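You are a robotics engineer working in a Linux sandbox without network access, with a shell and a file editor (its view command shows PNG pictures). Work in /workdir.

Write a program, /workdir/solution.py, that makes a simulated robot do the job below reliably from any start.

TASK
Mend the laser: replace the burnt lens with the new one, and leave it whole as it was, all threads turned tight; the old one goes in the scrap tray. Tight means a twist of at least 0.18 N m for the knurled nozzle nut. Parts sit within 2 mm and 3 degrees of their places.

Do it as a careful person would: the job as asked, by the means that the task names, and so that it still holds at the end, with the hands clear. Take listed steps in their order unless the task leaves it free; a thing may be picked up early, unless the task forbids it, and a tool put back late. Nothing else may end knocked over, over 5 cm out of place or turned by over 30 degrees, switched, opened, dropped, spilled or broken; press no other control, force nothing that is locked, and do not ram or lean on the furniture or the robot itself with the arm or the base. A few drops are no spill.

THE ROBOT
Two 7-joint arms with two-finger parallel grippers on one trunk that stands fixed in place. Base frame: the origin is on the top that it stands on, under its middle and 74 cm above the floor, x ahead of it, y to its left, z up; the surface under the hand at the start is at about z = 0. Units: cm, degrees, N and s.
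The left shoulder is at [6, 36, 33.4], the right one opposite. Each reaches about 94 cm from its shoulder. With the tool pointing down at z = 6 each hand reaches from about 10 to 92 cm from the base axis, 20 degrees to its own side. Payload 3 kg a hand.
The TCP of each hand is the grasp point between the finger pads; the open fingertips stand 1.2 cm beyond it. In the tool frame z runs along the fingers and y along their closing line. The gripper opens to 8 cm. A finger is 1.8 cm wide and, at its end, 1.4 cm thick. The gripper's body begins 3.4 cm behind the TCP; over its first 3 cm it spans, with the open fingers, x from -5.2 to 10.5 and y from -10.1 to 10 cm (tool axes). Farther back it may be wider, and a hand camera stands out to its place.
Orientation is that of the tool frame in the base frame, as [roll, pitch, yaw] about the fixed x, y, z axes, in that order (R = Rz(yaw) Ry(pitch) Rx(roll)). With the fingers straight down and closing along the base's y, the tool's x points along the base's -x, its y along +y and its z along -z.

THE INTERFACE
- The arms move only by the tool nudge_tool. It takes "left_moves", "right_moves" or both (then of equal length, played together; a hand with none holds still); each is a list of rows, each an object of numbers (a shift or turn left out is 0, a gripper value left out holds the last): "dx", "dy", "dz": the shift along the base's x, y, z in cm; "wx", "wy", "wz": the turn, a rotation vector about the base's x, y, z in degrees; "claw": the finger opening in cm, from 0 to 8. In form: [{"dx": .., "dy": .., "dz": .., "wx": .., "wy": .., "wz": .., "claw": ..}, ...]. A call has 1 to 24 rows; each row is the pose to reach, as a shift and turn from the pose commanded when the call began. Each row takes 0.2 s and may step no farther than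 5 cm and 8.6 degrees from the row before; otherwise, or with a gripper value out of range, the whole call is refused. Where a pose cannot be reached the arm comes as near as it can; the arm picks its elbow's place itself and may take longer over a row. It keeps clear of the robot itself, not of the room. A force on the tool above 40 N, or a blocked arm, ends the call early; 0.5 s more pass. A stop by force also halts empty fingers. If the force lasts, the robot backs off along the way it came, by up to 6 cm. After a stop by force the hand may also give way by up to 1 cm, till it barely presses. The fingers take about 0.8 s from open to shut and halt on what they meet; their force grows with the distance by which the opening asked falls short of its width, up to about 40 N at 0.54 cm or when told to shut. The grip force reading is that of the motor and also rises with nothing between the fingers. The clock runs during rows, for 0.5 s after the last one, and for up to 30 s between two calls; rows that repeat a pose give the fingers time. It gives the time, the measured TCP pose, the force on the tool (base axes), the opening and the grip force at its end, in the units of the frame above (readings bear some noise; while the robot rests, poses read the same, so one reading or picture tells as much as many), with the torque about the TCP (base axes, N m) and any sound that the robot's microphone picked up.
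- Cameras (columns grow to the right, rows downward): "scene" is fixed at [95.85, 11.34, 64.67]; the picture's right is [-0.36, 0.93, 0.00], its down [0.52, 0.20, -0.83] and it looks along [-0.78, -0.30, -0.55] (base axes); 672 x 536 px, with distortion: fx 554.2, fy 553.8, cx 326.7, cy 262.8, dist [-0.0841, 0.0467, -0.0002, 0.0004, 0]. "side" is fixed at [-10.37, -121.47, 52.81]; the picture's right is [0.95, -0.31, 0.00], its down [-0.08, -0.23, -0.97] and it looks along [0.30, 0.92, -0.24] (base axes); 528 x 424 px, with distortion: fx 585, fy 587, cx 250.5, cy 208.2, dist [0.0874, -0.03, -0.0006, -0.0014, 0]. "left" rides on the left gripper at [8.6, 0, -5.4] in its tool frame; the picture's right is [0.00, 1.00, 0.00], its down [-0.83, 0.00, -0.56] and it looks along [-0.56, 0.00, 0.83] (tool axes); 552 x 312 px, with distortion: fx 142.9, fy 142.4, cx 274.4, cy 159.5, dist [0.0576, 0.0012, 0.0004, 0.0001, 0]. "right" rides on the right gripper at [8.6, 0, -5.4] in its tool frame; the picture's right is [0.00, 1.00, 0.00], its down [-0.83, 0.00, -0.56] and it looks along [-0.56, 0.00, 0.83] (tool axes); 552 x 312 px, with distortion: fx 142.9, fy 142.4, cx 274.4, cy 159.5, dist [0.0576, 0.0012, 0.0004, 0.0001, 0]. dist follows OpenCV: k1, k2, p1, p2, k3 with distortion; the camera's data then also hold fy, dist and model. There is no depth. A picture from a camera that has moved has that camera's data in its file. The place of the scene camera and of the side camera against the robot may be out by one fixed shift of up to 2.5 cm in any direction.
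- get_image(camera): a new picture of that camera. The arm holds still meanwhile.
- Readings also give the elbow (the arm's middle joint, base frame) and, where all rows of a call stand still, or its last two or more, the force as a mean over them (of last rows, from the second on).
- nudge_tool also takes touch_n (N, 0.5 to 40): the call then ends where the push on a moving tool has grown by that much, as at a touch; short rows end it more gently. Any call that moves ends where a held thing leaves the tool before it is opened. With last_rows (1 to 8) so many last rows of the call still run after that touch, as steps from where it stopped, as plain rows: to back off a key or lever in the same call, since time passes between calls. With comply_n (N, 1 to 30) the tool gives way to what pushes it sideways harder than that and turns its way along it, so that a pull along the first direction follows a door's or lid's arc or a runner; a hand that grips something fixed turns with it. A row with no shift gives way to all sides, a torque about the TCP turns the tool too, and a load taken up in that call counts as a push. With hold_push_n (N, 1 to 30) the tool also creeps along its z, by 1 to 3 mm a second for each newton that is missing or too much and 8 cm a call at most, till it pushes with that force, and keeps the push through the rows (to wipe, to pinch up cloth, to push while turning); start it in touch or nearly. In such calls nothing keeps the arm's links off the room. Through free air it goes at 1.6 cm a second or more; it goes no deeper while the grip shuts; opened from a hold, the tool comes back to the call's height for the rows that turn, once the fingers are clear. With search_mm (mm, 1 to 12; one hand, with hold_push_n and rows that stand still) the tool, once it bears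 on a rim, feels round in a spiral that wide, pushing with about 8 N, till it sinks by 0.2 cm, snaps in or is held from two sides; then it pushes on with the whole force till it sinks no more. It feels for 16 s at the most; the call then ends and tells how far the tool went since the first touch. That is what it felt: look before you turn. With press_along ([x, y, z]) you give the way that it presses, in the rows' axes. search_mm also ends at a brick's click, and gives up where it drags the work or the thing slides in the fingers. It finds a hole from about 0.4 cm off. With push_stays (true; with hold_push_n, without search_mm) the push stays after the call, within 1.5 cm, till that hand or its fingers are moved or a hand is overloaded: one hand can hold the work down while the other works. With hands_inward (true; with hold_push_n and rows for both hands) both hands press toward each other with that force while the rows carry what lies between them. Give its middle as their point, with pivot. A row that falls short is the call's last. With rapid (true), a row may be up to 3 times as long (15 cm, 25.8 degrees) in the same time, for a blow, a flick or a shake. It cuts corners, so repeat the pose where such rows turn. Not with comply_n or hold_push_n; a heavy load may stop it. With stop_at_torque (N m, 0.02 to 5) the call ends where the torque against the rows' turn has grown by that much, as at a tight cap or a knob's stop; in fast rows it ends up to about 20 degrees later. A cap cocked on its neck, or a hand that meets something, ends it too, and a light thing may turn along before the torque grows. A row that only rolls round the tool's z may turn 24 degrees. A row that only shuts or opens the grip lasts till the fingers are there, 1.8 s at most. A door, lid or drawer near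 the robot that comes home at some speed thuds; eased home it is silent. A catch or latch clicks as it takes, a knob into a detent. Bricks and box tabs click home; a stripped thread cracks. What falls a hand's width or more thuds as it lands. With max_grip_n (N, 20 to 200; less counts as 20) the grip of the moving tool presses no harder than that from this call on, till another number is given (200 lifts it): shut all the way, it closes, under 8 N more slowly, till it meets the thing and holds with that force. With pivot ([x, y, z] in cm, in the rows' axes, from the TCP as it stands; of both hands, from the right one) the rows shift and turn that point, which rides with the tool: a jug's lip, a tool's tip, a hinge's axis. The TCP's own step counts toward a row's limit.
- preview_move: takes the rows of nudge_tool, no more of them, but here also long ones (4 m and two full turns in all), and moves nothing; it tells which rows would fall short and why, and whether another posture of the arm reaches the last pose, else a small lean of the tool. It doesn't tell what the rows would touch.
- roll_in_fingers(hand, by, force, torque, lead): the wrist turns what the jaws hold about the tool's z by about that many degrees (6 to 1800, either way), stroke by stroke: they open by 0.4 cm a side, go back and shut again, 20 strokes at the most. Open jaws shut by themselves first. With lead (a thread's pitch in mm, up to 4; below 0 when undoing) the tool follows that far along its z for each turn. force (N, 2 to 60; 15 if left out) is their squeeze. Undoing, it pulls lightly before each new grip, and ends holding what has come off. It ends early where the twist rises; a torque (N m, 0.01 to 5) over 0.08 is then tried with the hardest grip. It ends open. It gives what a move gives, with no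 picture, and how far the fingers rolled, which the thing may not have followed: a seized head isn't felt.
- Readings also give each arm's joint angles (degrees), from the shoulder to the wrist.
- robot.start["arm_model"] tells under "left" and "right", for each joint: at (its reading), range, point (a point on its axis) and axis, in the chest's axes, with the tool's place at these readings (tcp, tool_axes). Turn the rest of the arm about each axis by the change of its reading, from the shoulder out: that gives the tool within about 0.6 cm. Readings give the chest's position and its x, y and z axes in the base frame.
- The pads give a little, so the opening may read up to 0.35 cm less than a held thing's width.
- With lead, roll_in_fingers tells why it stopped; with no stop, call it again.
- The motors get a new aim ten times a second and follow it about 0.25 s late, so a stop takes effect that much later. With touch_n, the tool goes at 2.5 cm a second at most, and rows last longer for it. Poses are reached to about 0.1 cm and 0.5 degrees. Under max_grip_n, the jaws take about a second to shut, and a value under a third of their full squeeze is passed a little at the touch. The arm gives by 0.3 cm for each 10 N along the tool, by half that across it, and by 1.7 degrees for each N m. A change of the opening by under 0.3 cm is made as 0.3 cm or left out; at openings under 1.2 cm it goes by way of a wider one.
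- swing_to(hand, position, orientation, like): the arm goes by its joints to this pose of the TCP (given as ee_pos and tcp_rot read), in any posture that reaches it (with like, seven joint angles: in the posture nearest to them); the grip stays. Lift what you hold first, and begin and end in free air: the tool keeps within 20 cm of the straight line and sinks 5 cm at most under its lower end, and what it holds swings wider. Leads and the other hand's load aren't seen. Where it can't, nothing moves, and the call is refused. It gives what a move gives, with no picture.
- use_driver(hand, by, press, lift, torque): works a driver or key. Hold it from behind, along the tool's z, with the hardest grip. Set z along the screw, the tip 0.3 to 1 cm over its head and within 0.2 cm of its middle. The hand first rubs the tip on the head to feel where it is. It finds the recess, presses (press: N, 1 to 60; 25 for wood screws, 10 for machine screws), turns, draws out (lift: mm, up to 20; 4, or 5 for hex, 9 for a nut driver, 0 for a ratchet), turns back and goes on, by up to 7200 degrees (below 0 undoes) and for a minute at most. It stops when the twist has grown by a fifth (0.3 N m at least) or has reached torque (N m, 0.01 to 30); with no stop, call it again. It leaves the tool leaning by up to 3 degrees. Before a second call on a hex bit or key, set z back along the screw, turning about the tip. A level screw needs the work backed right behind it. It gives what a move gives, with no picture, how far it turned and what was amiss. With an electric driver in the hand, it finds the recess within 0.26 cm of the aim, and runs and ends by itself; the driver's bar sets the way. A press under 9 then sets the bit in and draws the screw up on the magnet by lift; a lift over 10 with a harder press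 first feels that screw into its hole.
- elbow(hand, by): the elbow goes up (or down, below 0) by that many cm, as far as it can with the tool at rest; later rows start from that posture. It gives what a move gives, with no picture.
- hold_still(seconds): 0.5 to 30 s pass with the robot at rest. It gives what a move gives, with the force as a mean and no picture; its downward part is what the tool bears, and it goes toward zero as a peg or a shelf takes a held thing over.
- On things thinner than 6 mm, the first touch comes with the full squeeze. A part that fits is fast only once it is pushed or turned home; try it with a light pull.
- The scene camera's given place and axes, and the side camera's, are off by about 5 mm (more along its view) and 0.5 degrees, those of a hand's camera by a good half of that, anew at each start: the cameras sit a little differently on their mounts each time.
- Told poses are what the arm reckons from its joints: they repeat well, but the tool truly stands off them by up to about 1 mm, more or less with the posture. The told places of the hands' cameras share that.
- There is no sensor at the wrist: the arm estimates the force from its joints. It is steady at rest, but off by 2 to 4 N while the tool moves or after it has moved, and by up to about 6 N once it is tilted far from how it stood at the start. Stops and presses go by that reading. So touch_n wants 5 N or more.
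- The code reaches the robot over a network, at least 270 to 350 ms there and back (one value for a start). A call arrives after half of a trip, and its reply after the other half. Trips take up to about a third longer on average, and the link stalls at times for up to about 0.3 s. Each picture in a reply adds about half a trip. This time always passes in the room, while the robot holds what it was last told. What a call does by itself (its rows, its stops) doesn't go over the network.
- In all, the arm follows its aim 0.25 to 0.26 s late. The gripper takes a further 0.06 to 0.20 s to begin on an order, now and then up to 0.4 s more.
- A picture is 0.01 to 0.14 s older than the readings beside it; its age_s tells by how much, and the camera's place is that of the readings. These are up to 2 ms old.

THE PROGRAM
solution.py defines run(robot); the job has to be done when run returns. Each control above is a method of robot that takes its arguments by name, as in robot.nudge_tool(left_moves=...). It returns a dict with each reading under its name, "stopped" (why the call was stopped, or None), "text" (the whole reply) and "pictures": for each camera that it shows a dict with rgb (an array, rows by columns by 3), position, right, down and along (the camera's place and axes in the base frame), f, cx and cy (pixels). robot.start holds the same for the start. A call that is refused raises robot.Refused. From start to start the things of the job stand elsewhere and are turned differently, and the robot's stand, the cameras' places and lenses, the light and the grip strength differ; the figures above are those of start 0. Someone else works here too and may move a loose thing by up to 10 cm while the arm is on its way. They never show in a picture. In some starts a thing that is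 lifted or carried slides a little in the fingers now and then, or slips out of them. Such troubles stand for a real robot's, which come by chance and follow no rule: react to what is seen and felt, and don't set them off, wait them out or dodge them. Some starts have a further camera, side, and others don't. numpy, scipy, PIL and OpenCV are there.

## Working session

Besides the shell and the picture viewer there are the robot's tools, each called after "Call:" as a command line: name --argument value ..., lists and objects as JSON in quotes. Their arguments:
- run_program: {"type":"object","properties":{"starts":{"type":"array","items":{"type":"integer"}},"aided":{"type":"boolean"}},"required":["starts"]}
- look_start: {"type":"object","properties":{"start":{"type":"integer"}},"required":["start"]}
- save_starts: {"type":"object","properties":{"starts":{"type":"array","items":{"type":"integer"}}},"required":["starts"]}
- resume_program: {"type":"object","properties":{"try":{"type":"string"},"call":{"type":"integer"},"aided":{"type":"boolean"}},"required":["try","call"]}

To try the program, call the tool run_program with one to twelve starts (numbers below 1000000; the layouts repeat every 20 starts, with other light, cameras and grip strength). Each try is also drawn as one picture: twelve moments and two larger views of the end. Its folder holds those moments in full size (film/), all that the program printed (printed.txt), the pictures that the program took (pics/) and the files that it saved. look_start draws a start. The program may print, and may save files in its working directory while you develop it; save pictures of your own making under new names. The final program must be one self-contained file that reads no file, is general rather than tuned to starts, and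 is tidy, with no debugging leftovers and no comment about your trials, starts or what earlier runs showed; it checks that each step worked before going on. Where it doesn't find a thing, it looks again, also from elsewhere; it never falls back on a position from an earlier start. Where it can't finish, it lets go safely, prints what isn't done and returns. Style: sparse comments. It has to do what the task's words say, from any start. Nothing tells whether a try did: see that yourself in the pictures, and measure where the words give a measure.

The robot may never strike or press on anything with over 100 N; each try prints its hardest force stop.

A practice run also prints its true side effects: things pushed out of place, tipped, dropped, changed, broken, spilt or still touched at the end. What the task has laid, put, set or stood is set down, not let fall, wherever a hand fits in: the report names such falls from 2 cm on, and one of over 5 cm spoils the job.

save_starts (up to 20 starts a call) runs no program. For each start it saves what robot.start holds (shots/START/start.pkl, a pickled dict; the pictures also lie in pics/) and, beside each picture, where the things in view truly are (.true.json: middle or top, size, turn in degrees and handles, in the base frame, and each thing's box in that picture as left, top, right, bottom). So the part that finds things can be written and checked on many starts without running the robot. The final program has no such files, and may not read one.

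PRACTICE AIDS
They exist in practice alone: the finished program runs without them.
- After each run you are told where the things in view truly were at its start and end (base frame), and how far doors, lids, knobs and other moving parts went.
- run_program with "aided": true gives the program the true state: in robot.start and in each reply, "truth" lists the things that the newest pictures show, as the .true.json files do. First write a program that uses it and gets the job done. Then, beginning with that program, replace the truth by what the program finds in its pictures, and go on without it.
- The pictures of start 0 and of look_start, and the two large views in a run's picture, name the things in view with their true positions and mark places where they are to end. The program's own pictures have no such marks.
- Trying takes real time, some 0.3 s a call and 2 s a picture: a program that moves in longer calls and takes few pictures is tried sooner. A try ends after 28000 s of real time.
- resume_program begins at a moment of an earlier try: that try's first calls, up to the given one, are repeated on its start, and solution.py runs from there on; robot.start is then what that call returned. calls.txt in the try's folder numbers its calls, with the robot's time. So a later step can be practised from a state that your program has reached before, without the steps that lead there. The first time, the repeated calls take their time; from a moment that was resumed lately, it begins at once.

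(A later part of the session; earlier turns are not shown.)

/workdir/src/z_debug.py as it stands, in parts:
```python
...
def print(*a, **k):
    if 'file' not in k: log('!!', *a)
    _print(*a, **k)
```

```bash
cd /workdir; for r in 012_start2 012_start5 012_start7 012_start10; do echo == $r; grep -n "tighten" runs/$r/log.txt | cut -c1-420 | head -4; grep -n "stroke<screw_on" runs/$r/log.txt | cut -c1-260 | head -12; done; grep -n "FINAL_TORQUE =" /tmp/src_v1/*
```

```text
== 012_start2
343:[605|266]    l tighten<screw_on<install [25.92 -0.48 12.06] yaw 168.1 tilt 0.4 F [1.3, -0.1, -0.9] Tz -0.03 w 3.8 g 0.1 q7 -124.1  ['fingers rolled: 90.0', 'strokes: 2']
344:[621|267]    l tighten<screw_on<install [25.97 -0.49 12.04] yaw 139.6 tilt 0.4 F [-1.0, 0.4, -1.3] Tz 0.12 w 3.8 g 0.0 q7 -151.7 the twist at the wrist rose to the torque asked for ['fingers rolled: 47.0', 'strokes: 2']
402:[747|314]    l tighten<screw_on<install [ 25.98 -11.51  11.79] yaw -117.1 tilt 1.3 F [-1.4, 0.2, -2.3] Tz 0.01 w 3.83 g 0.1 q7 -72.1 the twist at the wrist rose to the torque asked for ['fingers rolled: 11.0', 'strokes: 2']
415:[776|325]    l tighten<finish<run [25.92 -0.49 11.78] yaw 165.3 tilt 0.0 F [-0.8, 1.7, 0.0] Tz -0.05 w 3.94 g 0.1 q7 -140.0 the twist at the wrist rose to the torque asked for ['fingers rolled: 2.0', 'strokes: 2']
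324:[531|247]    l stroke<screw_on<install [25.98 -0.52 12.45] yaw 112.6 tilt 0.4 F [5.1, -0.6, -3.7] Tz 0.09 w 2.44 g 42.9 q7 -156.1  
327:[541|250]    l stroke<screw_on<install [25.99 -0.55 12.5 ] yaw 112.1 tilt 0.3 F [5.4, -2.9, -1.4] Tz -0.01 w 2.46 g 42.8 q7 -156.0  
329:[550|252]    l stroke<screw_on<install [25.97 -0.48 12.39] yaw 112.2 tilt 0.4 F [4.4, -2.3, 1.7] Tz -0.18 w 2.41 g 43.3 q7 -155.9  
331:[559|254]    l stroke<screw_on<install [26.05 -0.48 12.34] yaw -162.2 tilt 0.1 F [-0.2, 1.2, -1.4] Tz 0.03 w 2.44 g 43.0 q7 -88.9 stopped in row 9 (left hand): the torque grew by the amount asked; the commanded pose is now the measured one 
333:[566|256]    l stroke<screw_on<install [25.96 -0.44 12.27] yaw 111.8 tilt 0.4 F [-4.9, 3.0, -1.1] Tz -0.04 w 2.46 g 43.2 q7 -157.1  
335:[573|258]    l stroke<screw_on<install [26.04 -0.55 12.24] yaw -16.8 tilt 0.2 F [-0.3, 0.5, 0.2] Tz -0.02 w 2.41 g 43.2 q7 48.7 stopped in row 3 (left hand): the torque grew by the amount asked; the commanded pose is now the measured one 
337:[579|260]    l stroke<screw_on<install [25.97 -0.44 12.16] yaw 112.4 tilt 0.1 F [-7.9, 4.3, 1.2] Tz 0.08 w 2.41 g 42.6 q7 -164.1  
339:[588|262]    l stroke<screw_on<install [25.97 -0.49 12.08] yaw 113.3 tilt 0.4 F [-5.4, 3.8, 2.3] Tz 0.1 w 2.46 g 42.5 q7 -163.0  
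341:[595|264]    l stroke<screw_on<install [26.08 -0.53 12.04] yaw -33.9 tilt 0.4 F [0.5, 0.9, -2.5] Tz 0.14 w 2.46 g 43.3 q7 31.4 stopped in row 4 (left hand): the torque grew by the amount asked; the commanded pose is now the measured one 
385:[673|297]    l stroke<screw_on<install [ 26.03 -11.55  12.33] yaw 123.1 tilt 1.6 F [2.8, 0.8, 1.0] Tz -0.09 w 2.49 g 42.3 q7 -177.3  
388:[683|300]    l stroke<screw_on<install [ 25.99 -11.53  12.29] yaw 123.3 tilt 1.7 F [1.9, 2.7, -0.8] Tz 0.0 w 2.44 g 43.2 q7 -179.0  
390:[691|302]    l stroke<screw_on<install [ 26.05 -11.58  12.13] yaw 123.4 tilt 1.6 F [1.7, 2.7, 0.2] Tz -0.07 w 2.49 g 43.3 q7 -179.1  
== 012_start5
334:[598|257]    l tighten<screw_on<install [26.05  4.55 11.84] yaw -111.4 tilt 0.2 F [-0.7, 0.4, 1.5] Tz -0.04 w 3.95 g 0.0 q7 -56.5 the twist at the wrist rose to the torque asked for ['fingers rolled: 1.0', 'strokes: 2']
391:[729|302]    l tighten<screw_on<install [26.01 -6.49 11.83] yaw -127.5 tilt 0.1 F [-2.1, -1.4, 0.5] Tz -0.01 w 3.95 g 0.1 q7 -51.9 the twist at the wrist rose to the torque asked for ['fingers rolled: 2.0', 'strokes: 2']
405:[761|314]    l tighten<finish<run [24.91  4.8  11.87] yaw 166.6 tilt 0.9 F [-6.1, 0.6, 5.4] Tz -0.34 w 7.96 g 0.1 q7 -142.6 the force on the tool passed its limit at 58 N (the readings are from after the stop); the commanded pose is n ['stops so far: 1, the hardest at 58 N', 'fingers rolled: 31.0', 'strokes: 1']
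406:[770|315]    l tighten<finish<run [24.06  5.37 11.39] yaw 155.4 tilt 2.1 F [-6.2, 2.1, 0.1] Tz -0.01 w 0.0 g 29.6 q7 -152.5 the force on the tool passed its limit at 40 N (the readings are from after the stop); the commanded pose is n ['stops so far: 2, the hardest at 58 N', 'fingers rolled: 11.0', 'strokes: 1']
317:[523|240]    l stroke<screw_on<install [25.98  4.57 12.35] yaw 115.1 tilt 0.1 F [-5.6, 1.1, 6.2] Tz 0.01 w 2.46 g 38.8 q7 -189.0  
320:[534|243]    l stroke<screw_on<install [25.98  4.54 12.29] yaw 115.2 tilt 0.1 F [-0.8, 0.2, 1.3] Tz 0.05 w 2.5 g 38.9 q7 -189.0  
322:[542|245]    l stroke<screw_on<install [25.97  4.53 12.26] yaw 115.3 tilt 0.1 F [-1.1, 0.5, 4.5] Tz 0.06 w 2.48 g 39.4 q7 -189.2  
324:[551|247]    l stroke<screw_on<install [25.99  4.55 12.16] yaw 115.5 tilt 0.1 F [-0.6, 0.9, 0.1] Tz -0.01 w 2.46 g 38.6 q7 -189.0  
326:[559|249]    l stroke<screw_on<install [25.99  4.54 12.12] yaw 115.4 tilt 0.1 F [-1.5, 0.3, 4.3] Tz 0.05 w 2.5 g 39.3 q7 -188.9  
328:[567|251]    l stroke<screw_on<install [25.97  4.54 11.98] yaw 115.8 tilt 0.0 F [0.0, -0.3, 0.2] Tz 0.04 w 2.46 g 38.7 q7 -188.3  
330:[575|253]    l stroke<screw_on<install [25.98  4.52 11.95] yaw 115.6 tilt 0.2 F [2.0, -1.5, 2.7] Tz 0.06 w 2.5 g 39.3 q7 -188.5  
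332:[583|255]    l stroke<screw_on<install [26.04  4.55 11.87] yaw -136.9 tilt 0.2 F [0.2, -1.8, 1.0] Tz -0.08 w 2.46 g 38.6 q7 -82.0 stopped in row 9 (left hand): the torque grew by the amount asked; the commanded pose is now the measured one 
374:[653|285]    l stroke<screw_on<install [26.   -6.43 12.38] yaw 101.4 tilt 0.3 F [-1.9, 2.3, 4.7] Tz -0.06 w 2.46 g 38.6 q7 -171.8  
377:[663|288]    l stroke<screw_on<install [26.   -6.44 12.32] yaw 101.5 tilt 0.3 F [-3.9, 2.6, 1.5] Tz 0.06 w 2.5 g 39.0 q7 -171.7  
379:[672|290]    l stroke<screw_on<install [26.01 -6.42 12.24] yaw 101.7 tilt 0.2 F [-1.9, 1.8, 1.1] Tz -0.02 w 2.46 g 38.7 q7 -171.7  
381:[680|292]    l stroke<screw_on<install [25.99 -6.45 12.15] yaw 102.2 tilt 0.2 F [-4.0, 2.5, 2.3] Tz 0.08 w 2.46 g 39.4 q7 -171.2  
== 012_start7
348:[603|272]    l tighten<screw_on<install [30.99  4.48 11.89] yaw -99.3 tilt 0.3 F [0.7, -0.2, 1.4] Tz 0.01 w 3.85 g 0.0 q7 -46.4 the twist at the wrist rose to the torque asked for ['fingers rolled: 2.0', 'strokes: 2']
410:[749|322]    l tighten<screw_on<install [30.98 -6.44 12.  ] yaw 136.9 tilt 0.4 F [1.4, -1.0, 1.5] Tz 0.21 w 3.84 g 0.0 q7 -124.8 the twist at the wrist rose to the torque asked for ['fingers rolled: 78.0', 'strokes: 4']
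423:[777|333]    l tighten<finish<run [30.91  4.55 11.88] yaw 168.5 tilt 0.1 F [3.4, 0.7, -1.1] Tz 0.0 w 3.95 g 0.0 q7 -101.7 the twist at the wrist rose to the torque asked for ['fingers rolled: 1.0', 'strokes: 2']
327:[520|251]    l stroke<screw_on<install [31.08  4.41 12.32] yaw 121.2 tilt 0.2 F [5.8, 2.9, 1.6] Tz -0.18 w 2.45 g 38.4 q7 -186.1  
330:[530|254]    l stroke<screw_on<install [31.04  4.45 12.25] yaw 120.9 tilt 0.3 F [5.0, 0.7, 0.4] Tz -0.18 w 2.5 g 37.9 q7 -186.2  
332:[536|256]    l stroke<screw_on<install [30.85  4.53 12.29] yaw 5.6 tilt 0.3 F [1.1, -0.1, 0.0] Tz 0.09 w 2.46 g 37.9 q7 57.7 stopped in row 3 (left hand): the torque grew by the amount asked; the commanded pose is now the measured one 
334:[543|258]    l stroke<screw_on<install [31.03  4.46 12.25] yaw 121.1 tilt 0.3 F [5.4, -0.9, 0.2] Tz 0.0 w 2.5 g 38.3 q7 -186.0  
336:[550|260]    l stroke<screw_on<install [30.88  4.58 12.16] yaw -17.8 tilt 0.4 F [0.5, 0.8, 0.6] Tz 0.17 w 2.46 g 38.1 q7 33.6 stopped in row 4 (left hand): the torque grew by the amount asked; the commanded pose is now the measured one 
338:[556|262]    l stroke<screw_on<install [31.02  4.51 12.14] yaw 121.7 tilt 0.4 F [6.9, -1.2, 1.1] Tz -0.04 w 2.5 g 38.3 q7 -185.6  
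340:[564|264]    l stroke<screw_on<install [31.    4.54 12.09] yaw 121.5 tilt 0.4 F [3.9, 0.8, 2.4] Tz -0.1 w 2.45 g 38.1 q7 -185.2  
342:[572|266]    l stroke<screw_on<install [31.03  4.5  11.98] yaw 121.9 tilt 0.4 F [7.7, -1.2, 2.1] Tz -0.11 w 2.5 g 38.0 q7 -185.1  
344:[581|268]    l stroke<screw_on<install [31.03  4.51 11.89] yaw 121.6 tilt 0.5 F [7.1, -2.7, 1.6] Tz 0.1 w 2.47 g 38.2 q7 -184.6  
346:[587|270]    l stroke<screw_on<install [30.97  4.57 11.88] yaw -6.4 tilt 0.3 F [1.1, -0.2, -0.7] Tz 0.02 w 2.45 g 38.1 q7 45.9 stopped in row 4 (left hand): the torque grew by the amount asked; the commanded pose is now the measured one 
389:[653|301]    l stroke<screw_on<install [30.99 -6.59 12.35] yaw 80.8 tilt 0.6 F [7.4, -0.2, 7.3] Tz -0.07 w 2.45 g 37.9 q7 -176.1  
392:[661|304]    l stroke<screw_on<install [31.02 -6.23 12.27] yaw -89.0 tilt 0.1 F [1.4, 1.7, 0.9] Tz -0.02 w 2.5 g 37.9 q7 -5.8 stopped in row 5 (left hand): the torque grew by the amount asked; the commanded pose is now the measured one 
== 012_start10
342:[632|266]    l tighten<screw_on<install [31.05  4.5  11.77] yaw -81.6 tilt 0.4 F [0.6, 0.1, -0.4] Tz 0.05 w 3.84 g 0.0 q7 -58.5 the twist at the wrist rose to the torque asked for ['fingers rolled: 27.0', 'strokes: 2']
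403:[758|315]    l tighten<screw_on<install [31.05 -6.63 11.8 ] yaw -90.6 tilt 0.1 F [1.4, -0.5, -0.8] Tz -0.14 w 3.84 g 0.0 q7 -59.1 the twist at the wrist rose to the torque asked for ['fingers rolled: 11.0', 'strokes: 2']
416:[787|326]    l tighten<finish<run [31.1   4.47 11.82] yaw -2.7 tilt 0.1 F [0.2, -0.7, 0.7] Tz 0.19 w 3.92 g 0.0 q7 10.7 the twist at the wrist rose to the torque asked for ['fingers rolled: 1.0', 'strokes: 2']
323:[550|247]    l stroke<screw_on<install [31.02  4.52 12.37] yaw 136.6 tilt 0.6 F [-9.6, 4.4, 6.2] Tz 0.06 w 2.48 g 37.5 q7 -174.5  
326:[561|250]    l stroke<screw_on<install [31.04  4.46 12.28] yaw -92.9 tilt 0.3 F [0.0, -0.6, 1.1] Tz 0.02 w 2.48 g 37.6 q7 -58.0 stopped in row 7 (left hand): the torque grew by the amount asked; the commanded pose is now the measured one 
328:[569|252]    l stroke<screw_on<install [31.09  4.47 12.24] yaw 136.6 tilt 0.3 F [1.0, 0.3, 1.5] Tz 0.06 w 2.48 g 36.5 q7 -175.8  
330:[577|254]    l stroke<screw_on<install [31.05  4.47 12.11] yaw 136.6 tilt 0.0 F [1.4, -0.9, 0.4] Tz 0.0 w 2.48 g 37.2 q7 -176.4  
332:[585|256]    l stroke<screw_on<install [31.1   4.45 12.01] yaw 136.8 tilt 0.1 F [4.0, -0.1, 0.2] Tz 0.04 w 2.44 g 37.2 q7 -176.5  
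334:[592|258]    l stroke<screw_on<install [31.01  4.5  12.04] yaw -24.9 tilt 0.4 F [1.6, 0.0, -0.1] Tz 0.05 w 2.48 g 37.3 q7 -7.0 stopped in row 5 (left hand): the torque grew by the amount asked; the commanded pose is now the measured one 
336:[598|260]    l stroke<screw_on<install [31.05  4.47 11.99] yaw 136.8 tilt 0.4 F [-0.2, -0.6, 0.7] Tz 0.03 w 2.48 g 37.1 q7 -177.3  
338:[607|262]    l stroke<screw_on<install [31.09  4.44 11.87] yaw 136.7 tilt 0.1 F [6.7, -3.4, -0.6] Tz -0.06 w 2.48 g 37.3 q7 -177.9  
340:[615|264]    l stroke<screw_on<install [31.05  4.48 11.86] yaw -116.7 tilt 0.5 F [0.0, 0.1, 0.4] Tz 0.0 w 2.44 g 37.3 q7 -85.9 stopped in row 9 (left hand): the torque grew by the amount asked; the commanded pose is now the measured one 
384:[679|296]    l stroke<screw_on<install [30.97 -6.44 12.33] yaw 138.5 tilt 0.1 F [-1.5, -1.2, 2.1] Tz 0.13 w 2.44 g 37.0 q7 -171.2  
387:[687|299]    l stroke<screw_on<install [31.1  -6.52 12.36] yaw 0.5 tilt 0.1 F [1.2, -1.1, 0.1] Tz 0.07 w 2.48 g 36.7 q7 22.2 stopped in row 4 (left hand): the torque grew by the amount asked; the commanded pose is now the measured one 
389:[693|301]    l stroke<screw_on<install [31.04 -6.49 12.25] yaw 139.1 tilt 0.1 F [-2.7, -2.0, 0.6] Tz 0.01 w 2.44 g 37.1 q7 -174.9  
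/tmp/src_v1/f_job.py:568:FINAL_TORQUE = 0.32
```

```bash
cd /workdir; for r in runs/008_* runs/012_* runs/013_* runs/017_*; do echo -n "$r: "; grep "is_seated nozzle nut" $r/log.txt | tail -1 | sed 's/.*\[(\[/[([/' | cut -c1-150; echo; done | grep -v '^$'; sed -n 1,200p runs/017_start4/calls.txt | tail -3; tail -30 runs/017_start4/calls.txt | cut -c1-200
```

```text
runs/008_start0: 
runs/008_start12: 
runs/008_start13: 
runs/008_start14: 
runs/008_start17: 
runs/008_start19: 
runs/008_start2: 
runs/008_start3: 
runs/008_start4: 
runs/008_start6: 
runs/008_start8: 
runs/008_start9: 
runs/012_start0: [([31.0, -5.5, 10.6], -2.0, 0), ([31.0, -16.5, 10.6], 2.0, 0)]
runs/012_start10: [([31.0, 4.5, 10.6], 54.0, 0), ([31.0, -6.5, 10.6], 75.0, 0)]
runs/012_start11: 
runs/012_start12: 
runs/012_start13: [([26.0, 9.5, 10.6], 34.0, 0), ([26.0, -1.5, 10.6], -16.0, 0)]
runs/012_start16: 
runs/012_start17: [([26.0, 4.5, 10.6], -23.0, 0), ([26.0, -6.5, 10.6], 3.0, 0)]
runs/012_start18: [([31.0, -5.5, 10.6], 43.0, 0), ([31.0, -16.5, 10.6], 174.0, 0)]
runs/012_start2: [([26.0, -0.5, 10.6], 0.0, 0), ([26.0, -11.5, 10.6], 48.0, 0)]
runs/012_start3: 
runs/012_start5: [([26.0, 4.5, 10.6], 54.0, 0), ([26.0, -6.5, 10.6], 38.0, 0)]
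runs/012_start7: [([31.0, 4.5, 10.6], 34.0, 0), ([31.0, -6.5, 10.6], 8.0, 0)]
runs/013_start18: 
runs/013_start4: 
runs/017_start1: [([26.0, -0.5, 10.6], -28.0, 0), ([26.0, -11.5, 10.6], -51.0, 0)]
runs/017_start3: [([26.0, -0.5, 10.6], -34.0, 0), ([26.0, -11.5, 10.6], -58.0, 0)]
runs/017_start4: 
198 415.8 s nudge_tool
199 417.1 s nudge_tool
200 419.1 s nudge_tool
341 709.2 s nudge_tool
342 712.0 s nudge_tool
343 715.3 s nudge_tool
344 716.5 s nudge_tool
345 720.0 s nudge_tool
346 724.0 s nudge_tool
347 725.3 s nudge_tool
348 728.7 s nudge_tool
349 730.8 s nudge_tool
350 732.0 s nudge_tool
351 734.5 s nudge_tool
352 736.6 s nudge_tool
353 737.8 s nudge_tool
354 740.7 s nudge_tool
355 742.7 s nudge_tool
356 744.0 s nudge_tool
357 746.6 s nudge_tool
358 748.7 s nudge_tool
359 749.9 s nudge_tool
360 752.5 s nudge_tool
361 754.6 s nudge_tool
362 756.4 s nudge_tool
363 759.2 s nudge_tool
364 761.3 s nudge_tool
365 762.5 s nudge_tool
366 765.4 s nudge_tool
367 767.4 s nudge_tool
368 768.7 s nudge_tool
369 769.9 s nudge_tool
370 772.4 s nudge_toolgrep: runs/008_start0/log.txt: No such file or directory
grep: runs/008_start12/log.txt: No such file or directory
grep: runs/008_start13/log.txt: No such file or directory
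grep: runs/008_start14/log.txt: No such file or directory
grep: runs/008_start17/log.txt: No such file or directory
grep: runs/008_start19/log.txt: No such file or directory
grep: runs/008_start2/log.txt: No such file or directory
grep: runs/008_start3/log.txt: No such file or directory
grep: runs/008_start4/log.txt: No such file or directory
grep: runs/008_start6/log.txt: No such file or directory
grep: runs/008_start8/log.txt: No such file or directory
grep: runs/008_start9/log.txt: No such file or directory
```

```bash
cd /workdir; grep -h -o "\['[^]]*\]$" runs/01[2-7]_*/log.txt | sed 's/[0-9.]\+/N/g' | sort | uniq -c | sort -rn | head -20; cat x4.py | head -50; ls x*.py; sed -n 1,40p x3.py
```

```text
    167 ['stops so far: N']
     25 ['fingers rolled: N', 'strokes: N']
     13 ['left hand out of reach, approached as far as the arm can: row N']
     11 ['the left forearm leant on something, up to N N']
     11 ['heard: thud']
      6 ['the left forearm leant on something, up to N N', 'hardest press of base, trunk or arm so far: N N', 'stops so far: N']
      3 ['the left forearm leant on something, up to N N', 'hardest press of base, trunk or arm so far: N N']
      3 ['stops so far: N, the hardest at N N', 'fingers rolled: N', 'strokes: N']
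      3 ['stops so far: N', 'fingers rolled: N', 'strokes: N']
      3 ['left hand out of reach, approached as far as the arm can: row N (row N: joint N, N at its end (N is at the shoulder); short by N cm and N degrees)']
      2 ['stops so far: N, the hardest at N N']
      2 ['hardest press of base, trunk or arm so far: N N', 'stops so far: N']
      1 ['the left forearm leant on something, up to N N', 'stops so far: N']
      1 ['heard: thud, thud, thud']
      1 ['heard: thud, thud']

def run(robot):
    job = Job(robot); job.survey(); arm = job.arm
    rng = np.random.default_rng(int(abs(arm.tool[0, 3] * 1e4)))
    def drop(part, idx):
        job.map_room(part)
        seat = apply(job.head @ part.place, (0, 0, 0))
        a = rng.uniform(0, 2 * np.pi)
        if part.kind is NUT: a = np.radians(rng.uniform(-100, 100) + 90 * np.sign(part.place[1, 3]))
        elif rng.random() < 0.6: a = np.radians(rng.uniform(-40, 40) + rng.choice([0, 180]))
        d = rng.uniform(1.5, 5.5) if part.kind is NUT else rng.uniform(3, 7) if part is job.plate else rng.uniform(1.5, 6.5)
        u = np.array([np.cos(a), np.sin(a), 0])
        far = pose(12 * u) @ arm.tool
        way = job.route(far)
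        if len(way) > 1: arm.move(way[0], 3.0)
        arm.move(pose(d * u) @ arm.tool, 3.0)
        arm.open(part.kind.width + 0.7)
        part.fitted = False; part.pose = upright(arm.tool[:3, 3] * (1, 1, 0))
        arm.slide(raised(arm.tool, 4), 2.0)
        STATE['tag'] = (idx, 'drop'); job.look()
        STATE['tag'] = (idx, 'over'); next(job.overviews(part.pose[:3, 3]))
        cands = tru(part.name)
        if part.kind is NUT and cands:
            o = job.nuts[1 - idx].pose[:3, 3] + (0, 0, 0.8)
            cands = [c for c in cands if norm(np.array(c[0]) - o) > 1.0]
        print(part.name, 'd %.1f a %.0f' % (d, np.degrees(a)), cands and (np.array(cands[0][0]) - job.head[:3, 3]).round(1), cands and cands[0][2])
        if not cands: part.pose = upright((70, -60, 0)); return
        c = np.array(cands[0][0]); part.pose = upright(c - (0, 0, part.kind.height / 2))
        STATE['tag'] = (idx, 'close'); job.close_views(c); STATE['tag'] = None
    for idx, part in enumerate(job.parts[:6]):
        try:
            if part is job.lens:
                job.pick_up(part); job.map_room(part)
                job.travel(raised(job.head_grip(part), 2.6))
            else:
                job.take_out(part)
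            if part is job.plate and rng.random() < 0.5: job.park(part)
            else: drop(part, idx)
        except (Mishap, GiveUp) as e:
            print(part.name, e); arm.open(min(arm.opening + 0.7, 8)); arm.slide(raised(arm.tool, 10), 2.0)
x1.py
x2.py
x3.py
x4.py

def run(robot):
    job = Job(robot); job.survey(); arm = job.arm
    nut = job.nuts[0]
    def ny():
        arm.look(); return int(min(tru('nozzle nut'), key=lambda t: t[0][1])[1])
    def tz(n=4):
        out = []
        for _ in range(n):
            arm.call('hold_still', seconds=0.5); out.append(arm.reading('wrist_torque')[2])
        return out
    job.approach_fitted(nut)
    arm.wind_up(-1); arm.roll(-100); arm.close()
    print('rest', tz(6))
    arm.call('hold_still', seconds=4); print([l for l in arm.readings['text'].split('\n') if l.startswith('left') and ('orce' in l or 'orque' in l)])
    arm.nudge([{'wz': 2.0 * (k + 1)} for k in range(4)]); a = tz(); arm.open(3.25); print('undo 8', a, tz(), ny()); arm.close()
    arm.roll(30); arm.open(3.25); arm.close()
    for turn in (15, 15, 10, 8, 8, 8, 8, 20, 40):
        arm.nudge([{'wz': -turn * (k + 1) / 5} for k in range(5)]); first = arm.reading('wrist_torque')[2]
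        a = tz(); arm.open(3.25); b = tz(); print(ny(), first, a, b, 'twist %.2f' % (np.mean(a) - np.mean(b))); arm.close()
    print(arm.reading('gripper_force'))
```

```bash
cd /workdir; cat > solution.py <<'EOF'
import numpy as np
def run(robot):
    def nd(rows, **k): return robot.nudge_tool(left_moves=rows, **k)
    def yaw():
        t = robot.get_image(camera='left').get('truth') or []
        return [(x['yaw'], x['centre'][2]) for x in t if x['name'].startswith('knurled') and abs(x['centre'][0]-21) < 1]
    def roll(a, n=None, dz=0):
        n = n or int(abs(a) / 23.9) + 1
        return [{'wz': a * k / n, 'dz': dz * k / n} for k in range(1, n + 1)]
    def tz(r): return r['left_wrist_torque'][2]
    r = nd([{'claw': 3.25}]); r = nd(roll(280)); r = nd([{'claw': 0}], max_grip_n=200)
    print('start', yaw(), [tz(nd([{'dz': 0}] * 2)) for _ in range(6)])
    for s in range(4):
        for k in range(14):
            r = nd(roll(-20, 2, -0.1 * 20 / 360) + [{'wz': -20}] * 0)
            r2 = nd([{'dz': 0}] * 3)
            print(s, k, 'tool %.0f' % r['left_tcp_rot'][2], yaw(), tz(r), tz(r2), r['left_grip_width'], r['left_contact_force'], r['stopped'], [l for l in r['text'].split('\n') if 'heard' in l])
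        r = nd([{'claw': 3.25}]); print('open', tz(r), tz(nd([{'dz': 0}] * 3)))
        r = nd(roll(280)); r = nd([{'claw': 0}], max_grip_n=200); print('closed', tz(r), tz(nd([{'dz': 0}] * 3)))
    print(r['text'])
EOF
```

```text
(no output)
```

Call:
resume_program --try "runs/017_start4" --call 326 --aided true

```text
start 4: the program ran to its end; ended at 897 s after 198 calls; force stops 6, the hardest at 55 N; side effects: none; picture: runs/018_start4/film.png
truly, at the start (base frame, cm): lens middle [4.7, -20.3, 1.0], turned 161.0 degrees; pressure ring middle [21.0, -11.0, 8.1], turned -90.0 degrees; gas nozzle middle [21.0, -11.0, 12.0], turned -90.0 degrees; knurled nozzle nut middle [21.0, -5.5, 10.6], turned -90.0 degrees; knurled nozzle nut middle [21.0, -16.5, 10.6], turned -90.0 degrees; burnt lens middle [21.0, -11.0, 6.9], turned -90.0 degrees; scrap tray top [21.0, 19.0, 0.4], turned -90.0 degrees; leaflet middle [52.7, 0.3, 13.3], turned -102.0 degrees
truly, at the end (base frame, cm): lens middle [21.1, -11.0, 6.9], turned -138.0 degrees; pressure ring middle [21.1, -11.0, 8.1], turned -90.0 degrees; gas nozzle middle [21.0, -11.0, 12.0], turned -90.0 degrees; knurled nozzle nut middle [21.0, -5.5, 10.6], turned -24.0 degrees; knurled nozzle nut middle [34.1, -25.9, 0.8], turned -4.0 degrees; burnt lens middle [20.9, 19.3, 1.4], turned -43.0 degrees; scrap tray top [21.0, 19.0, 0.4], turned -90.0 degrees; scrap tray middle [21.0, 19.0, 1.4], turned -90.0 degrees; leaflet middle [52.7, 0.3, 13.3], turned -102.0 degrees
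.08 0.1
closed 0.14 0.14
3 0 tool 154 [(-3.0, 10.6)] 0.26 0.25 0.0 [-20.8, 11.5, 4.3] None []
3 1 tool 135 [(-3.0, 10.6)] 0.36 0.32 0.0 [-21.9, 21.7, 9.3] None []
3 2 tool 121 [(-3.0, 10.6)] 0.23 0.25 0.0 [-5.6, 2.3, 2.9] stopped in row 2 (left hand): the force on the tool passed its limit at 44 N (the readings are from after the stop); the commanded pose is now the measured one []
3 3 tool 102 [(-3.0, 10.6)] 0.36 0.37 0.0 [-1.9, 16.9, 7.3] None []
3 4 tool 82 [(-3.0, 10.6)] 0.4 0.4 0.0 [-0.4, 22.4, 5.0] None []
3 5 tool 62 [(-2.0, 10.6)] 0.38 0.35 0.0 [6.2, 25.8, 2.3] None []
3 6 tool 42 [(-1.0, 10.6)] 0.08 0.03 0.0 [0.3, 16.3, 2.2] None []
3 7 tool 28 [(-14.0, 10.6)] 3.51 3.3 0.0 [7.3, 28.5, 10.7] None []
3 8 tool 24 [(-24.0, 10.6)] 2.26 0.74 0.0 [4.9, 22.7, 7.4] stopped in row 2 (left hand): the force on the tool passed its limit at 45 N (the readings are from after the stop); the commanded pose is now the measured one []
3 9 tool 13 [(-25.0, 10.6)] 0.15 0.46 0.0 [0.3, 3.5, 0.0] stopped in row 2 (left hand): the force on the tool passed its limit at 42 N (the readings are from after the stop); the commanded pose is now the measured one []
3 10 tool 0 [(-25.0, 10.6)] 0.09 0.08 0.0 [1.5, 1.1, 0.8] stopped in row 2 (left hand): the force on the tool passed its limit at 48 N (the readings are from after the stop); the commanded pose is now the measured one []
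3 11 tool -20 [(-25.0, 10.6)] 0.49 0.43 0.0 [5.8, -1.0, 8.3] None []
3 12 tool -41 [(-25.0, 10.6)] 0.18 0.2 0.0 [-1.2, -2.1, -0.4] None []
3 13 tool -61 [(-25.0, 10.6)] 0.08 0.1 0.0 [-1.0, 1.1, 0.9] None []
open 0.13 0.11
closed 0.13 0.14
clock: 895.5
left_ee_pos: [22.25, -1.83, 11.21]
left_tcp_rot: [-179.2, 9.4, -36.5]
left_contact_force: [-0.5, -1.2, 0.5]
left_mean force: [-0.42, 1.28, 0.69]
left_wrist_torque: [0.23, 0.08, 0.13]
left_grip_width: 0.0
left_gripper_force: 34.2
left_joint angles: [29.5, 7.3, 35.3, 148.3, -0.8, 34.4, -151.0]
left_elbow: [13.0, 26.61, 63.9]
right_ee_pos: [36.09, -55.88, 47.94]
right_tcp_rot: [-179.9, 0.0, 146.0]
right_contact_force: [-1.2, 2.3, -0.2]
right_mean force: [-1.34, 2.27, -0.17]
right_wrist_torque: [-0.21, 0.06, 0.11]
right_grip_width: 5.91
right_gripper_force: 0.0
right_joint angles: [-12.1, -37.3, -15.3, 130.6, -9.3, 85.8, 10.3]
right_elbow: [-7.0, -35.41, 63.39]
left joints allow a turn about the tool's z of: [60.0, -270.0]
chest position: [-0.01, -0.0, 33.39]
chest axes: [[1.0, 0.0, 0.0], [0.0, 1.0, 0.0], [0.0, 0.0, 1.0]]
stops so far: 6, the hardest at 55 N
```

```bash
cd /workdir; cut -c1-170 runs/018_start4/printed.txt | head -52
```

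```text
start [(-148.0, 10.6)] [0.05, 0.08, 0.1, 0.05, 0.07, 0.08]
0 0 tool 174 [(-168.0, 10.6)] 0.01 0.02 2.44 [-1.2, 0.5, 1.7] None []
0 1 tool 154 [(171.0, 10.6)] 0.09 0.1 2.44 [-1.7, -1.0, 2.5] None []
0 2 tool 133 [(151.0, 10.6)] -0.03 0.0 2.44 [1.3, 1.1, 1.9] None []
0 3 tool 114 [(131.0, 10.6)] 0.11 0.13 2.44 [-1.3, -0.6, 0.1] None []
0 4 tool 94 [(111.0, 10.6)] 0.04 0.07 2.44 [-0.9, 1.4, 1.7] None []
0 5 tool 74 [(91.0, 10.6)] -0.01 -0.01 2.44 [0.4, -1.2, 0.4] None []
0 6 tool 53 [(71.0, 10.6)] 0.01 0.01 2.44 [-1.6, 1.1, 3.2] None []
0 7 tool 34 [(51.0, 10.6)] 0.23 0.17 2.44 [0.0, 0.9, 4.5] None []
0 8 tool 14 [(31.0, 10.6)] 0.4 0.3 2.44 [0.0, -0.3, 4.8] None []
0 9 tool -6 [(12.0, 10.6)] 0.55 0.28 2.44 [-0.4, 0.9, 2.7] None []
0 10 tool -26 [(6.0, 10.6)] 0.3 0.06 2.49 [-1.8, 1.9, 6.1] None []
0 11 tool -46 [(6.0, 10.6)] 0.49 0.24 2.46 [-0.7, 0.5, 0.9] None []
0 12 tool -66 [(6.0, 10.6)] 0.19 0.09 2.44 [-0.2, -0.2, 3.6] None []
0 13 tool -86 [(5.0, 10.6)] 0.3 0.24 2.49 [-0.7, -0.6, 0.7] None []
open 0.18 0.15
closed 0.05 0.14
1 0 tool 174 [(5.0, 10.6)] 0.1 -0.03 2.44 [0.0, 0.3, 1.6] None []
1 1 tool 154 [(5.0, 10.6)] 0.3 0.1 2.49 [-0.8, -0.6, 0.0] None []
1 2 tool 134 [(5.0, 10.6)] 0.57 0.5 2.44 [-0.8, -1.4, 0.8] None []
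1 3 tool 114 [(5.0, 10.6)] 0.07 0.07 2.44 [-0.2, 0.7, 0.9] None []
1 4 tool 94 [(4.0, 10.6)] 0.23 0.28 2.49 [-0.7, 0.3, 1.1] None []
1 5 tool 75 [(4.0, 10.6)] 0.52 0.4 2.44 [-0.5, 0.2, -1.2] None []
1 6 tool 54 [(4.0, 10.6)] -0.06 -0.06 2.44 [-1.3, 0.6, 4.2] None []
1 7 tool 34 [(3.0, 10.6)] 0.46 0.3 2.49 [-0.9, -2.1, 2.1] None []
1 8 tool 15 [(3.0, 10.6)] 0.54 0.36 2.44 [-0.7, -0.2, 1.1] None []
1 9 tool -6 [(3.0, 10.6)] 0.24 0.13 2.46 [-3.0, 4.5, 4.0] None []
1 10 tool -26 [(2.0, 10.6)] 0.43 0.35 2.49 [-1.7, -1.4, 1.7] None []
1 11 tool -46 [(2.0, 10.6)] 0.56 0.4 2.44 [-0.3, 2.1, 1.1] None []
1 12 tool -66 [(2.0, 10.6)] 0.13 0.16 2.48 [-0.5, 1.5, 0.6] None []
1 13 tool -86 [(2.0, 10.6)] 0.32 0.2 2.5 [-1.0, 0.4, 2.4] None []
open 0.07 0.06
closed 0.02 0.08
2 0 tool 174 [(1.0, 10.6)] 0.09 -0.08 2.48 [-1.5, 2.7, 2.0] None []
2 1 tool 154 [(1.0, 10.6)] 0.4 0.4 2.5 [-0.4, 1.3, 0.8] None []
2 2 tool 134 [(0.0, 10.6)] 0.45 0.23 2.44 [-0.9, -0.8, -0.6] None []
2 3 tool 114 [(0.0, 10.6)] 0.06 0.07 2.48 [-1.8, -0.1, 2.6] None []
2 4 tool 94 [(0.0, 10.6)] 0.37 0.29 2.49 [-1.7, -0.7, 0.5] None []
2 5 tool 74 [(0.0, 10.6)] 0.4 0.35 2.44 [0.7, -1.2, 1.3] None []
2 6 tool 54 [(0.0, 10.6)] 0.25 0.15 2.49 [-2.9, 3.0, 5.8] None []
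2 7 tool 34 [(-1.0, 10.6)] 0.41 0.22 2.49 [-2.7, -1.0, 0.9] None []
2 8 tool 14 [(-1.0, 10.6)] 0.36 0.25 2.44 [1.9, 2.4, 4.7] None []
2 9 tool -6 [(-3.0, 10.6)] 0.19 0.24 2.5 [1.0, -3.4, -0.2] None []
2 10 tool -26 [(-4.0, 10.6)] 0.45 0.34 2.48 [1.6, 0.6, 3.9] None []
2 11 tool -46 [(-4.0, 10.6)] 0.22 0.06 2.44 [1.0, 4.0, 3.1] None []
2 12 tool -66 [(-4.0, 10.6)] 0.24 0.04 2.5 [-1.7, -0.1, 0.8] None []
2 13 tool -86 [(-4.0, 10.6)] 0.5 0.3 2.48 [-0.8, -1.7, 2.7] None []
open 0.08 0.1
closed 0.14 0.14
3 0 tool 154 [(-3.0, 10.6)] 0.26 0.25 0.0 [-20.8, 11.5, 4.3] None []
3 1 tool 135 [(-3.0, 10.6)] 0.36 0.32 0.0 [-21.9, 21.7, 9.3] None []
3 2 tool 121 [(-3.0, 10.6)] 0.23 0.25 0.0 [-5.6, 2.3, 2.9] stopped in row 2 (left hand): the force on the tool passed its limit at 44 N (the readings are from after the s
```

```bash
cd /workdir; for s in 1 3; do grep -n -B3 -A3 "passed its limit" runs/017_start$s/log.txt | cut -c1-260; done
```

```text
345-[560|268] -> measure_grip nozzle nut None held [-0.08  0.    1.6 ] tilt 0.2 [([25.9, -0.4, 13.8], 13.0, 0), ([34.1, -22.0, 0.8], -10.0, 0)]
346-[562|269]    l settle<install<transfer [25.88 -0.43 13.11] yaw -89.7 tilt 0.2 F [-0.6, -0.8, 2.7] Tz -0.02 w 2.48 g 34.0 q1,3,7 -32 98 -51 el [ 2 24 64]  
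347-[565|270]    l lower<install<transfer [25.89 -0.45 12.03] yaw -89.7 tilt 0.2 F [0.5, -2.1, 1.1] Tz 0.09 w 2.48 g 33.5 q1,3,7 -38 106 -52 el [ 3 23 63] stopped in row 9 (left hand): the force on the tool changed by as much as was asked 
348:[567|271]    l roll<screw_on<install [25.86 -0.41 12.01] yaw -53.6 tilt 0.3 F [1.3, -1.1, -0.6] Tz -0.16 w 2.5 g 34.8 q1,3,7 -34 103 -23 el [-1 22 62] stopped in row 4 (left hand): the force on the tool passed its limit at 40 N (the readings are from after
349-[568|272]    l screw_on<install<transfer [25.86 -0.41 12.01] yaw -53.6 tilt 0.3 F [-0.2, 0.4, 3.7] Tz -0.08 w 2.5 g 33.9 q1,3,7 -34 103 -23 el [-1 22 62]  
350-[572|273]    l stroke<screw_on<install [25.84 -0.45 11.9 ] yaw 89.2 tilt 0.9 F [7.1, -5.0, -6.4] Tz -0.05 w 2.48 g 34.3 q1,3,7 -102 163 -209 el [10 27 64]  ['left hand out of reach, approached as far as the arm can: row 10 (row 10: joint 3, 7 at its end (1
351-[574|274]    l pulls_free<screw_on<install [25.84 -0.44 11.91] yaw 89.2 tilt 0.9 F [4.3, -3.0, -3.1] Tz -0.04 w 2.48 g 34.2 q1,3,7 -101 163 -209 el [10 27 64] stopped in row 4 (left hand): the force on the tool changed by as much as was asked 
307-[495|240]    l settle<install<transfer [25.94 -0.28 13.18] yaw -60.2 tilt 0.1 F [0.8, -2.0, 0.7] Tz -0.17 w 2.46 g 30.9 q1,3,7 -9 69 3 el [11 29 65]  
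308-[497|241]    l lower<install<transfer [25.97 -0.3  12.65] yaw -59.8 tilt 0.5 F [0.6, -0.6, 1.5] Tz -0.05 w 2.46 g 30.8 q1,3,7 -8 67 8 el [12 29 65] stopped in row 5 (left hand): the force on the tool changed by as much as was asked 
309-[498|242]    l lower<install<transfer [25.94 -0.36 12.66] yaw -59.9 tilt 0.6 F [1.0, -0.8, -0.1] Tz 0.0 w 2.46 g 31.0 q1,3,7 -8 67 8 el [12 29 65] stopped in row 3 (left hand): the force on the tool changed by as much as was asked 
310:[503|243]    l feel_in<install<transfer [26.01 -0.5  11.97] yaw -60.0 tilt 0.1 F [1.3, -0.5, -1.1] Tz -0.18 w 2.46 g 30.3 q1,3,7 -5 64 12 el [14 29 64] stopped in row 3 (left hand): the force on the tool passed its limit at 40 N (the readings are from afte
311-[504|244]    l roll<screw_on<install [26.05 -0.52 12.04] yaw 25.8 tilt 0.5 F [-0.2, -1.6, 4.1] Tz -0.1 w 2.49 g 31.1 q1,3,7 9 51 92 el [12 29 65]  
312-[506|245]    l screw_on<install<transfer [26.05 -0.52 12.04] yaw 25.9 tilt 0.5 F [0.2, -2.6, 4.1] Tz -0.06 w 2.46 g 30.7 q1,3,7 9 51 92 el [12 29 65]  
313-[509|246]    l stroke<screw_on<install [26.   -0.52 11.92] yaw 100.9 tilt 0.2 F [0.6, -3.3, 6.6] Tz -0.05 w 2.46 g 30.9 q1,3,7 -29 82 -154 el [29 39 57]  
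--
444-[812|364]    l stroke<tighten<finish [26.05 -0.51 11.81] yaw -152.4 tilt 0.2 F [-0.3, 0.0, 0.4] Tz -0.1 w 2.53 g 30.8 q1,3,7 2 57 -82 el [14 29 64]  
445-[814|365]    l open<tighten<finish [26.05 -0.51 11.81] yaw -152.4 tilt 0.1 F [1.8, -2.0, -0.8] Tz -0.29 w 3.21 g 0.0 q1,3,7 2 57 -82 el [14 29 64]  
446-[817|366]    l regrip<tighten<finish [26.01 -0.54 11.8 ] yaw 27.5 tilt 0.3 F [2.0, -0.6, -1.9] Tz -0.1 w 2.51 g 31.0 q1,3,7 24 36 94 el [12 28 64]  
447:[819|367]    l stroke<tighten<finish [26.14 -0.61 11.74] yaw -36.8 tilt 0.2 F [2.0, -1.3, 0.6] Tz -0.1 w 2.51 g 31.5 q1,3,7 19 41 30 el [12 28 64] stopped in row 5 (left hand): the force on the tool passed its limit at 40 N (the readings are from after the
448-[820|368]    l open<tighten<finish [26.14 -0.61 11.74] yaw -36.9 tilt 0.2 F [2.1, -0.8, 0.7] Tz -0.17 w 3.3 g 0.0 q1,3,7 19 41 30 el [12 28 64]  
449-[823|369]    l regrip<tighten<finish [26.11 -0.47 11.89] yaw 30.4 tilt 0.1 F [0.4, 0.4, 1.4] Tz -0.11 w 2.51 g 30.3 q1,3,7 25 35 95 el [12 28 64]  
450-[826|370]    l stroke<tighten<finish [26.07 -0.51 11.81] yaw -149.4 tilt 0.3 F [-0.6, 1.2, 4.2] Tz 0.09 w 2.51 g 30.7 q1,3,7 10 49 -82 el [13 28 64]  
```

```bash
cd /workdir; cat > solution.py <<'EOF'
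import numpy as np
def run(robot):
    def nd(rows, **k): return robot.nudge_tool(left_moves=rows, **k)
    def show(tag, r): print(tag, r['left_ee_pos'], r['left_tcp_rot'], r['left_contact_force'], r['left_wrist_torque'], r['left_joint angles'], (r['stopped'] or '')[:70])
    for k in range(24):
        show('s', nd([{'wz': 2.5}, {'wz': 5}]))
    for k in range(3):
        show('back', nd([{'wz': -20 * j} for j in range(1, 7)]))
        show('fwd', nd([{'wz': 20 * j} for j in range(1, 7)]))
EOF
```

```text
(no output)
```

Call:
resume_program --try "runs/017_start1" --call 270 --aided true

```text
start 1: the program ran to its end; ended at 608 s after 30 calls; force stops 0; side effects: wh nut0 is still touched; picture: runs/019_start1/film.png
truly, at the start (base frame, cm): lens middle [24.2, -30.3, 1.0], turned 108.0 degrees; pressure ring middle [26.0, -6.0, 8.1], turned -90.0 degrees; gas nozzle middle [26.0, -6.0, 12.0], turned -90.0 degrees; knurled nozzle nut middle [26.0, -0.5, 10.6], turned -90.0 degrees; knurled nozzle nut middle [26.0, -11.5, 10.6], turned -90.0 degrees; burnt lens middle [26.0, -6.0, 6.9], turned -90.0 degrees; leaflet middle [56.1, -13.8, 13.3], turned -74.0 degrees
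truly, at the end (base frame, cm): lens middle [25.9, -6.0, 6.9], turned 138.0 degrees; pressure ring middle [26.0, -6.0, 8.1], turned -90.0 degrees; gas nozzle middle [25.9, -6.0, 12.0], turned 90.0 degrees; knurled nozzle nut middle [26.0, -0.5, 11.2], turned 15.0 degrees; knurled nozzle nut middle [34.1, -22.0, 0.8], turned -10.0 degrees; burnt lens middle [26.0, 24.1, 1.4], turned -44.0 degrees; scrap tray middle [26.0, 24.0, 1.4], turned -90.0 degrees; leaflet middle [56.1, -13.8, 13.3], turned -74.0 degrees
8.0] 
s [25.99, -0.39, 11.85] [179.9, -0.1, 149.8] [-0.3, -0.9, 0.8] [0.18, 0.09, -0.32] [-32.5, -26.9, 101.5, 149.8, 50.0, 35.5, -4.1] 
s [25.99, -0.39, 11.85] [179.9, -0.1, 154.9] [1.3, -1.7, -0.9] [0.28, 0.17, -0.42] [-32.1, -27.9, 101.2, 149.7, 51.1, 36.1, 0.2] 
s [25.98, -0.38, 11.85] [-179.9, 0.0, 160.0] [1.3, -1.1, -0.7] [0.15, 0.2, -0.29] [-31.8, -28.7, 100.9, 149.6, 52.5, 36.6, 4.5] 
s [25.98, -0.39, 11.85] [179.9, 0.1, 164.9] [1.2, -0.4, -0.6] [0.11, 0.09, -0.32] [-31.2, -30.3, 100.6, 149.4, 54.0, 37.7, 8.5] 
s [25.96, -0.39, 11.84] [179.9, -0.1, 170.0] [-1.1, -1.5, 0.7] [0.22, -0.1, -0.14] [-31.1, -31.2, 100.4, 149.2, 54.9, 38.6, 12.9] 
s [25.97, -0.39, 11.84] [179.9, -0.1, 174.9] [0.8, -3.1, 1.8] [0.25, 0.08, -0.08] [-30.8, -32.2, 100.2, 149.1, 55.9, 39.3, 17.3] 
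s [25.96, -0.4, 11.84] [179.9, 0.0, 179.6] [-0.1, -2.8, 2.0] [0.33, 0.06, -0.19] [-30.5, -33.1, 100.0, 149.0, 56.8, 40.0, 21.4] 
s [25.92, -0.42, 11.83] [179.9, -0.1, -175.2] [0.0, -2.5, 1.3] [0.16, -0.03, -0.43] [-30.2, -34.0, 99.8, 148.9, 57.7, 40.7, 26.0] 
s [25.93, -0.43, 11.84] [179.9, 0.1, -169.9] [2.8, -0.9, 2.2] [0.17, 0.18, -0.4] [-30.0, -35.0, 99.6, 148.8, 58.6, 41.4, 30.8] 
s [25.91, -0.44, 11.84] [-179.8, -0.1, -165.0] [-0.7, -2.5, 1.2] [0.11, 0.24, -0.34] [-29.8, -35.6, 99.4, 148.8, 59.7, 41.9, 35.0] 
s [25.97, -0.43, 11.83] [-180.0, -0.1, -159.9] [0.8, -0.7, -0.8] [0.09, 0.15, -0.22] [-29.7, -36.7, 99.2, 148.5, 60.3, 42.8, 39.7] 
s [25.96, -0.44, 11.83] [179.9, 0.0, -154.8] [0.0, -1.0, -1.7] [0.17, 0.05, -0.05] [-29.4, -38.3, 98.9, 148.3, 61.6, 44.1, 44.1] 
s [25.96, -0.44, 11.83] [179.9, 0.0, -150.3] [-0.6, 0.4, 0.2] [-0.02, -0.04, -0.2] [-29.2, -39.0, 98.8, 148.2, 62.2, 44.7, 48.2] 
back [26.01, -0.36, 11.77] [179.9, -0.1, 90.2] [3.4, -0.8, -5.0] [0.12, -0.02, -0.04] [-38.5, -15.8, 105.7, 151.9, 33.8, 27.9, -52.6] 
fwd [25.95, -0.48, 11.84] [-180.0, 0.0, -149.8] [1.5, -1.5, -0.4] [0.18, 0.29, 0.0] [-29.1, -39.4, 98.7, 148.2, 62.7, 45.0, 48.5] 
back [26.0, -0.35, 11.8] [179.9, -0.1, 89.8] [2.3, -0.2, -4.4] [-0.12, 0.19, -0.08] [-38.2, -16.1, 105.5, 151.8, 34.3, 28.2, -53.3] 
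fwd [25.95, -0.44, 11.84] [-179.8, 0.0, -150.4] [-0.2, 0.9, -1.8] [-0.11, 0.15, -0.05] [-28.9, -39.4, 98.7, 148.3, 62.8, 44.8, 47.8] 
back [25.98, -0.35, 11.8] [-179.9, -0.1, 90.3] [3.8, -2.9, -6.1] [0.17, -0.01, -0.03] [-38.2, -16.1, 105.4, 151.7, 34.3, 28.4, -52.9] 
fwd [25.93, -0.43, 11.88] [-179.9, 0.0, -149.8] [-0.1, -1.3, -0.8] [0.18, 0.01, -0.11] [-28.8, -40.2, 98.4, 148.2, 63.4, 45.6, 48.2]
```

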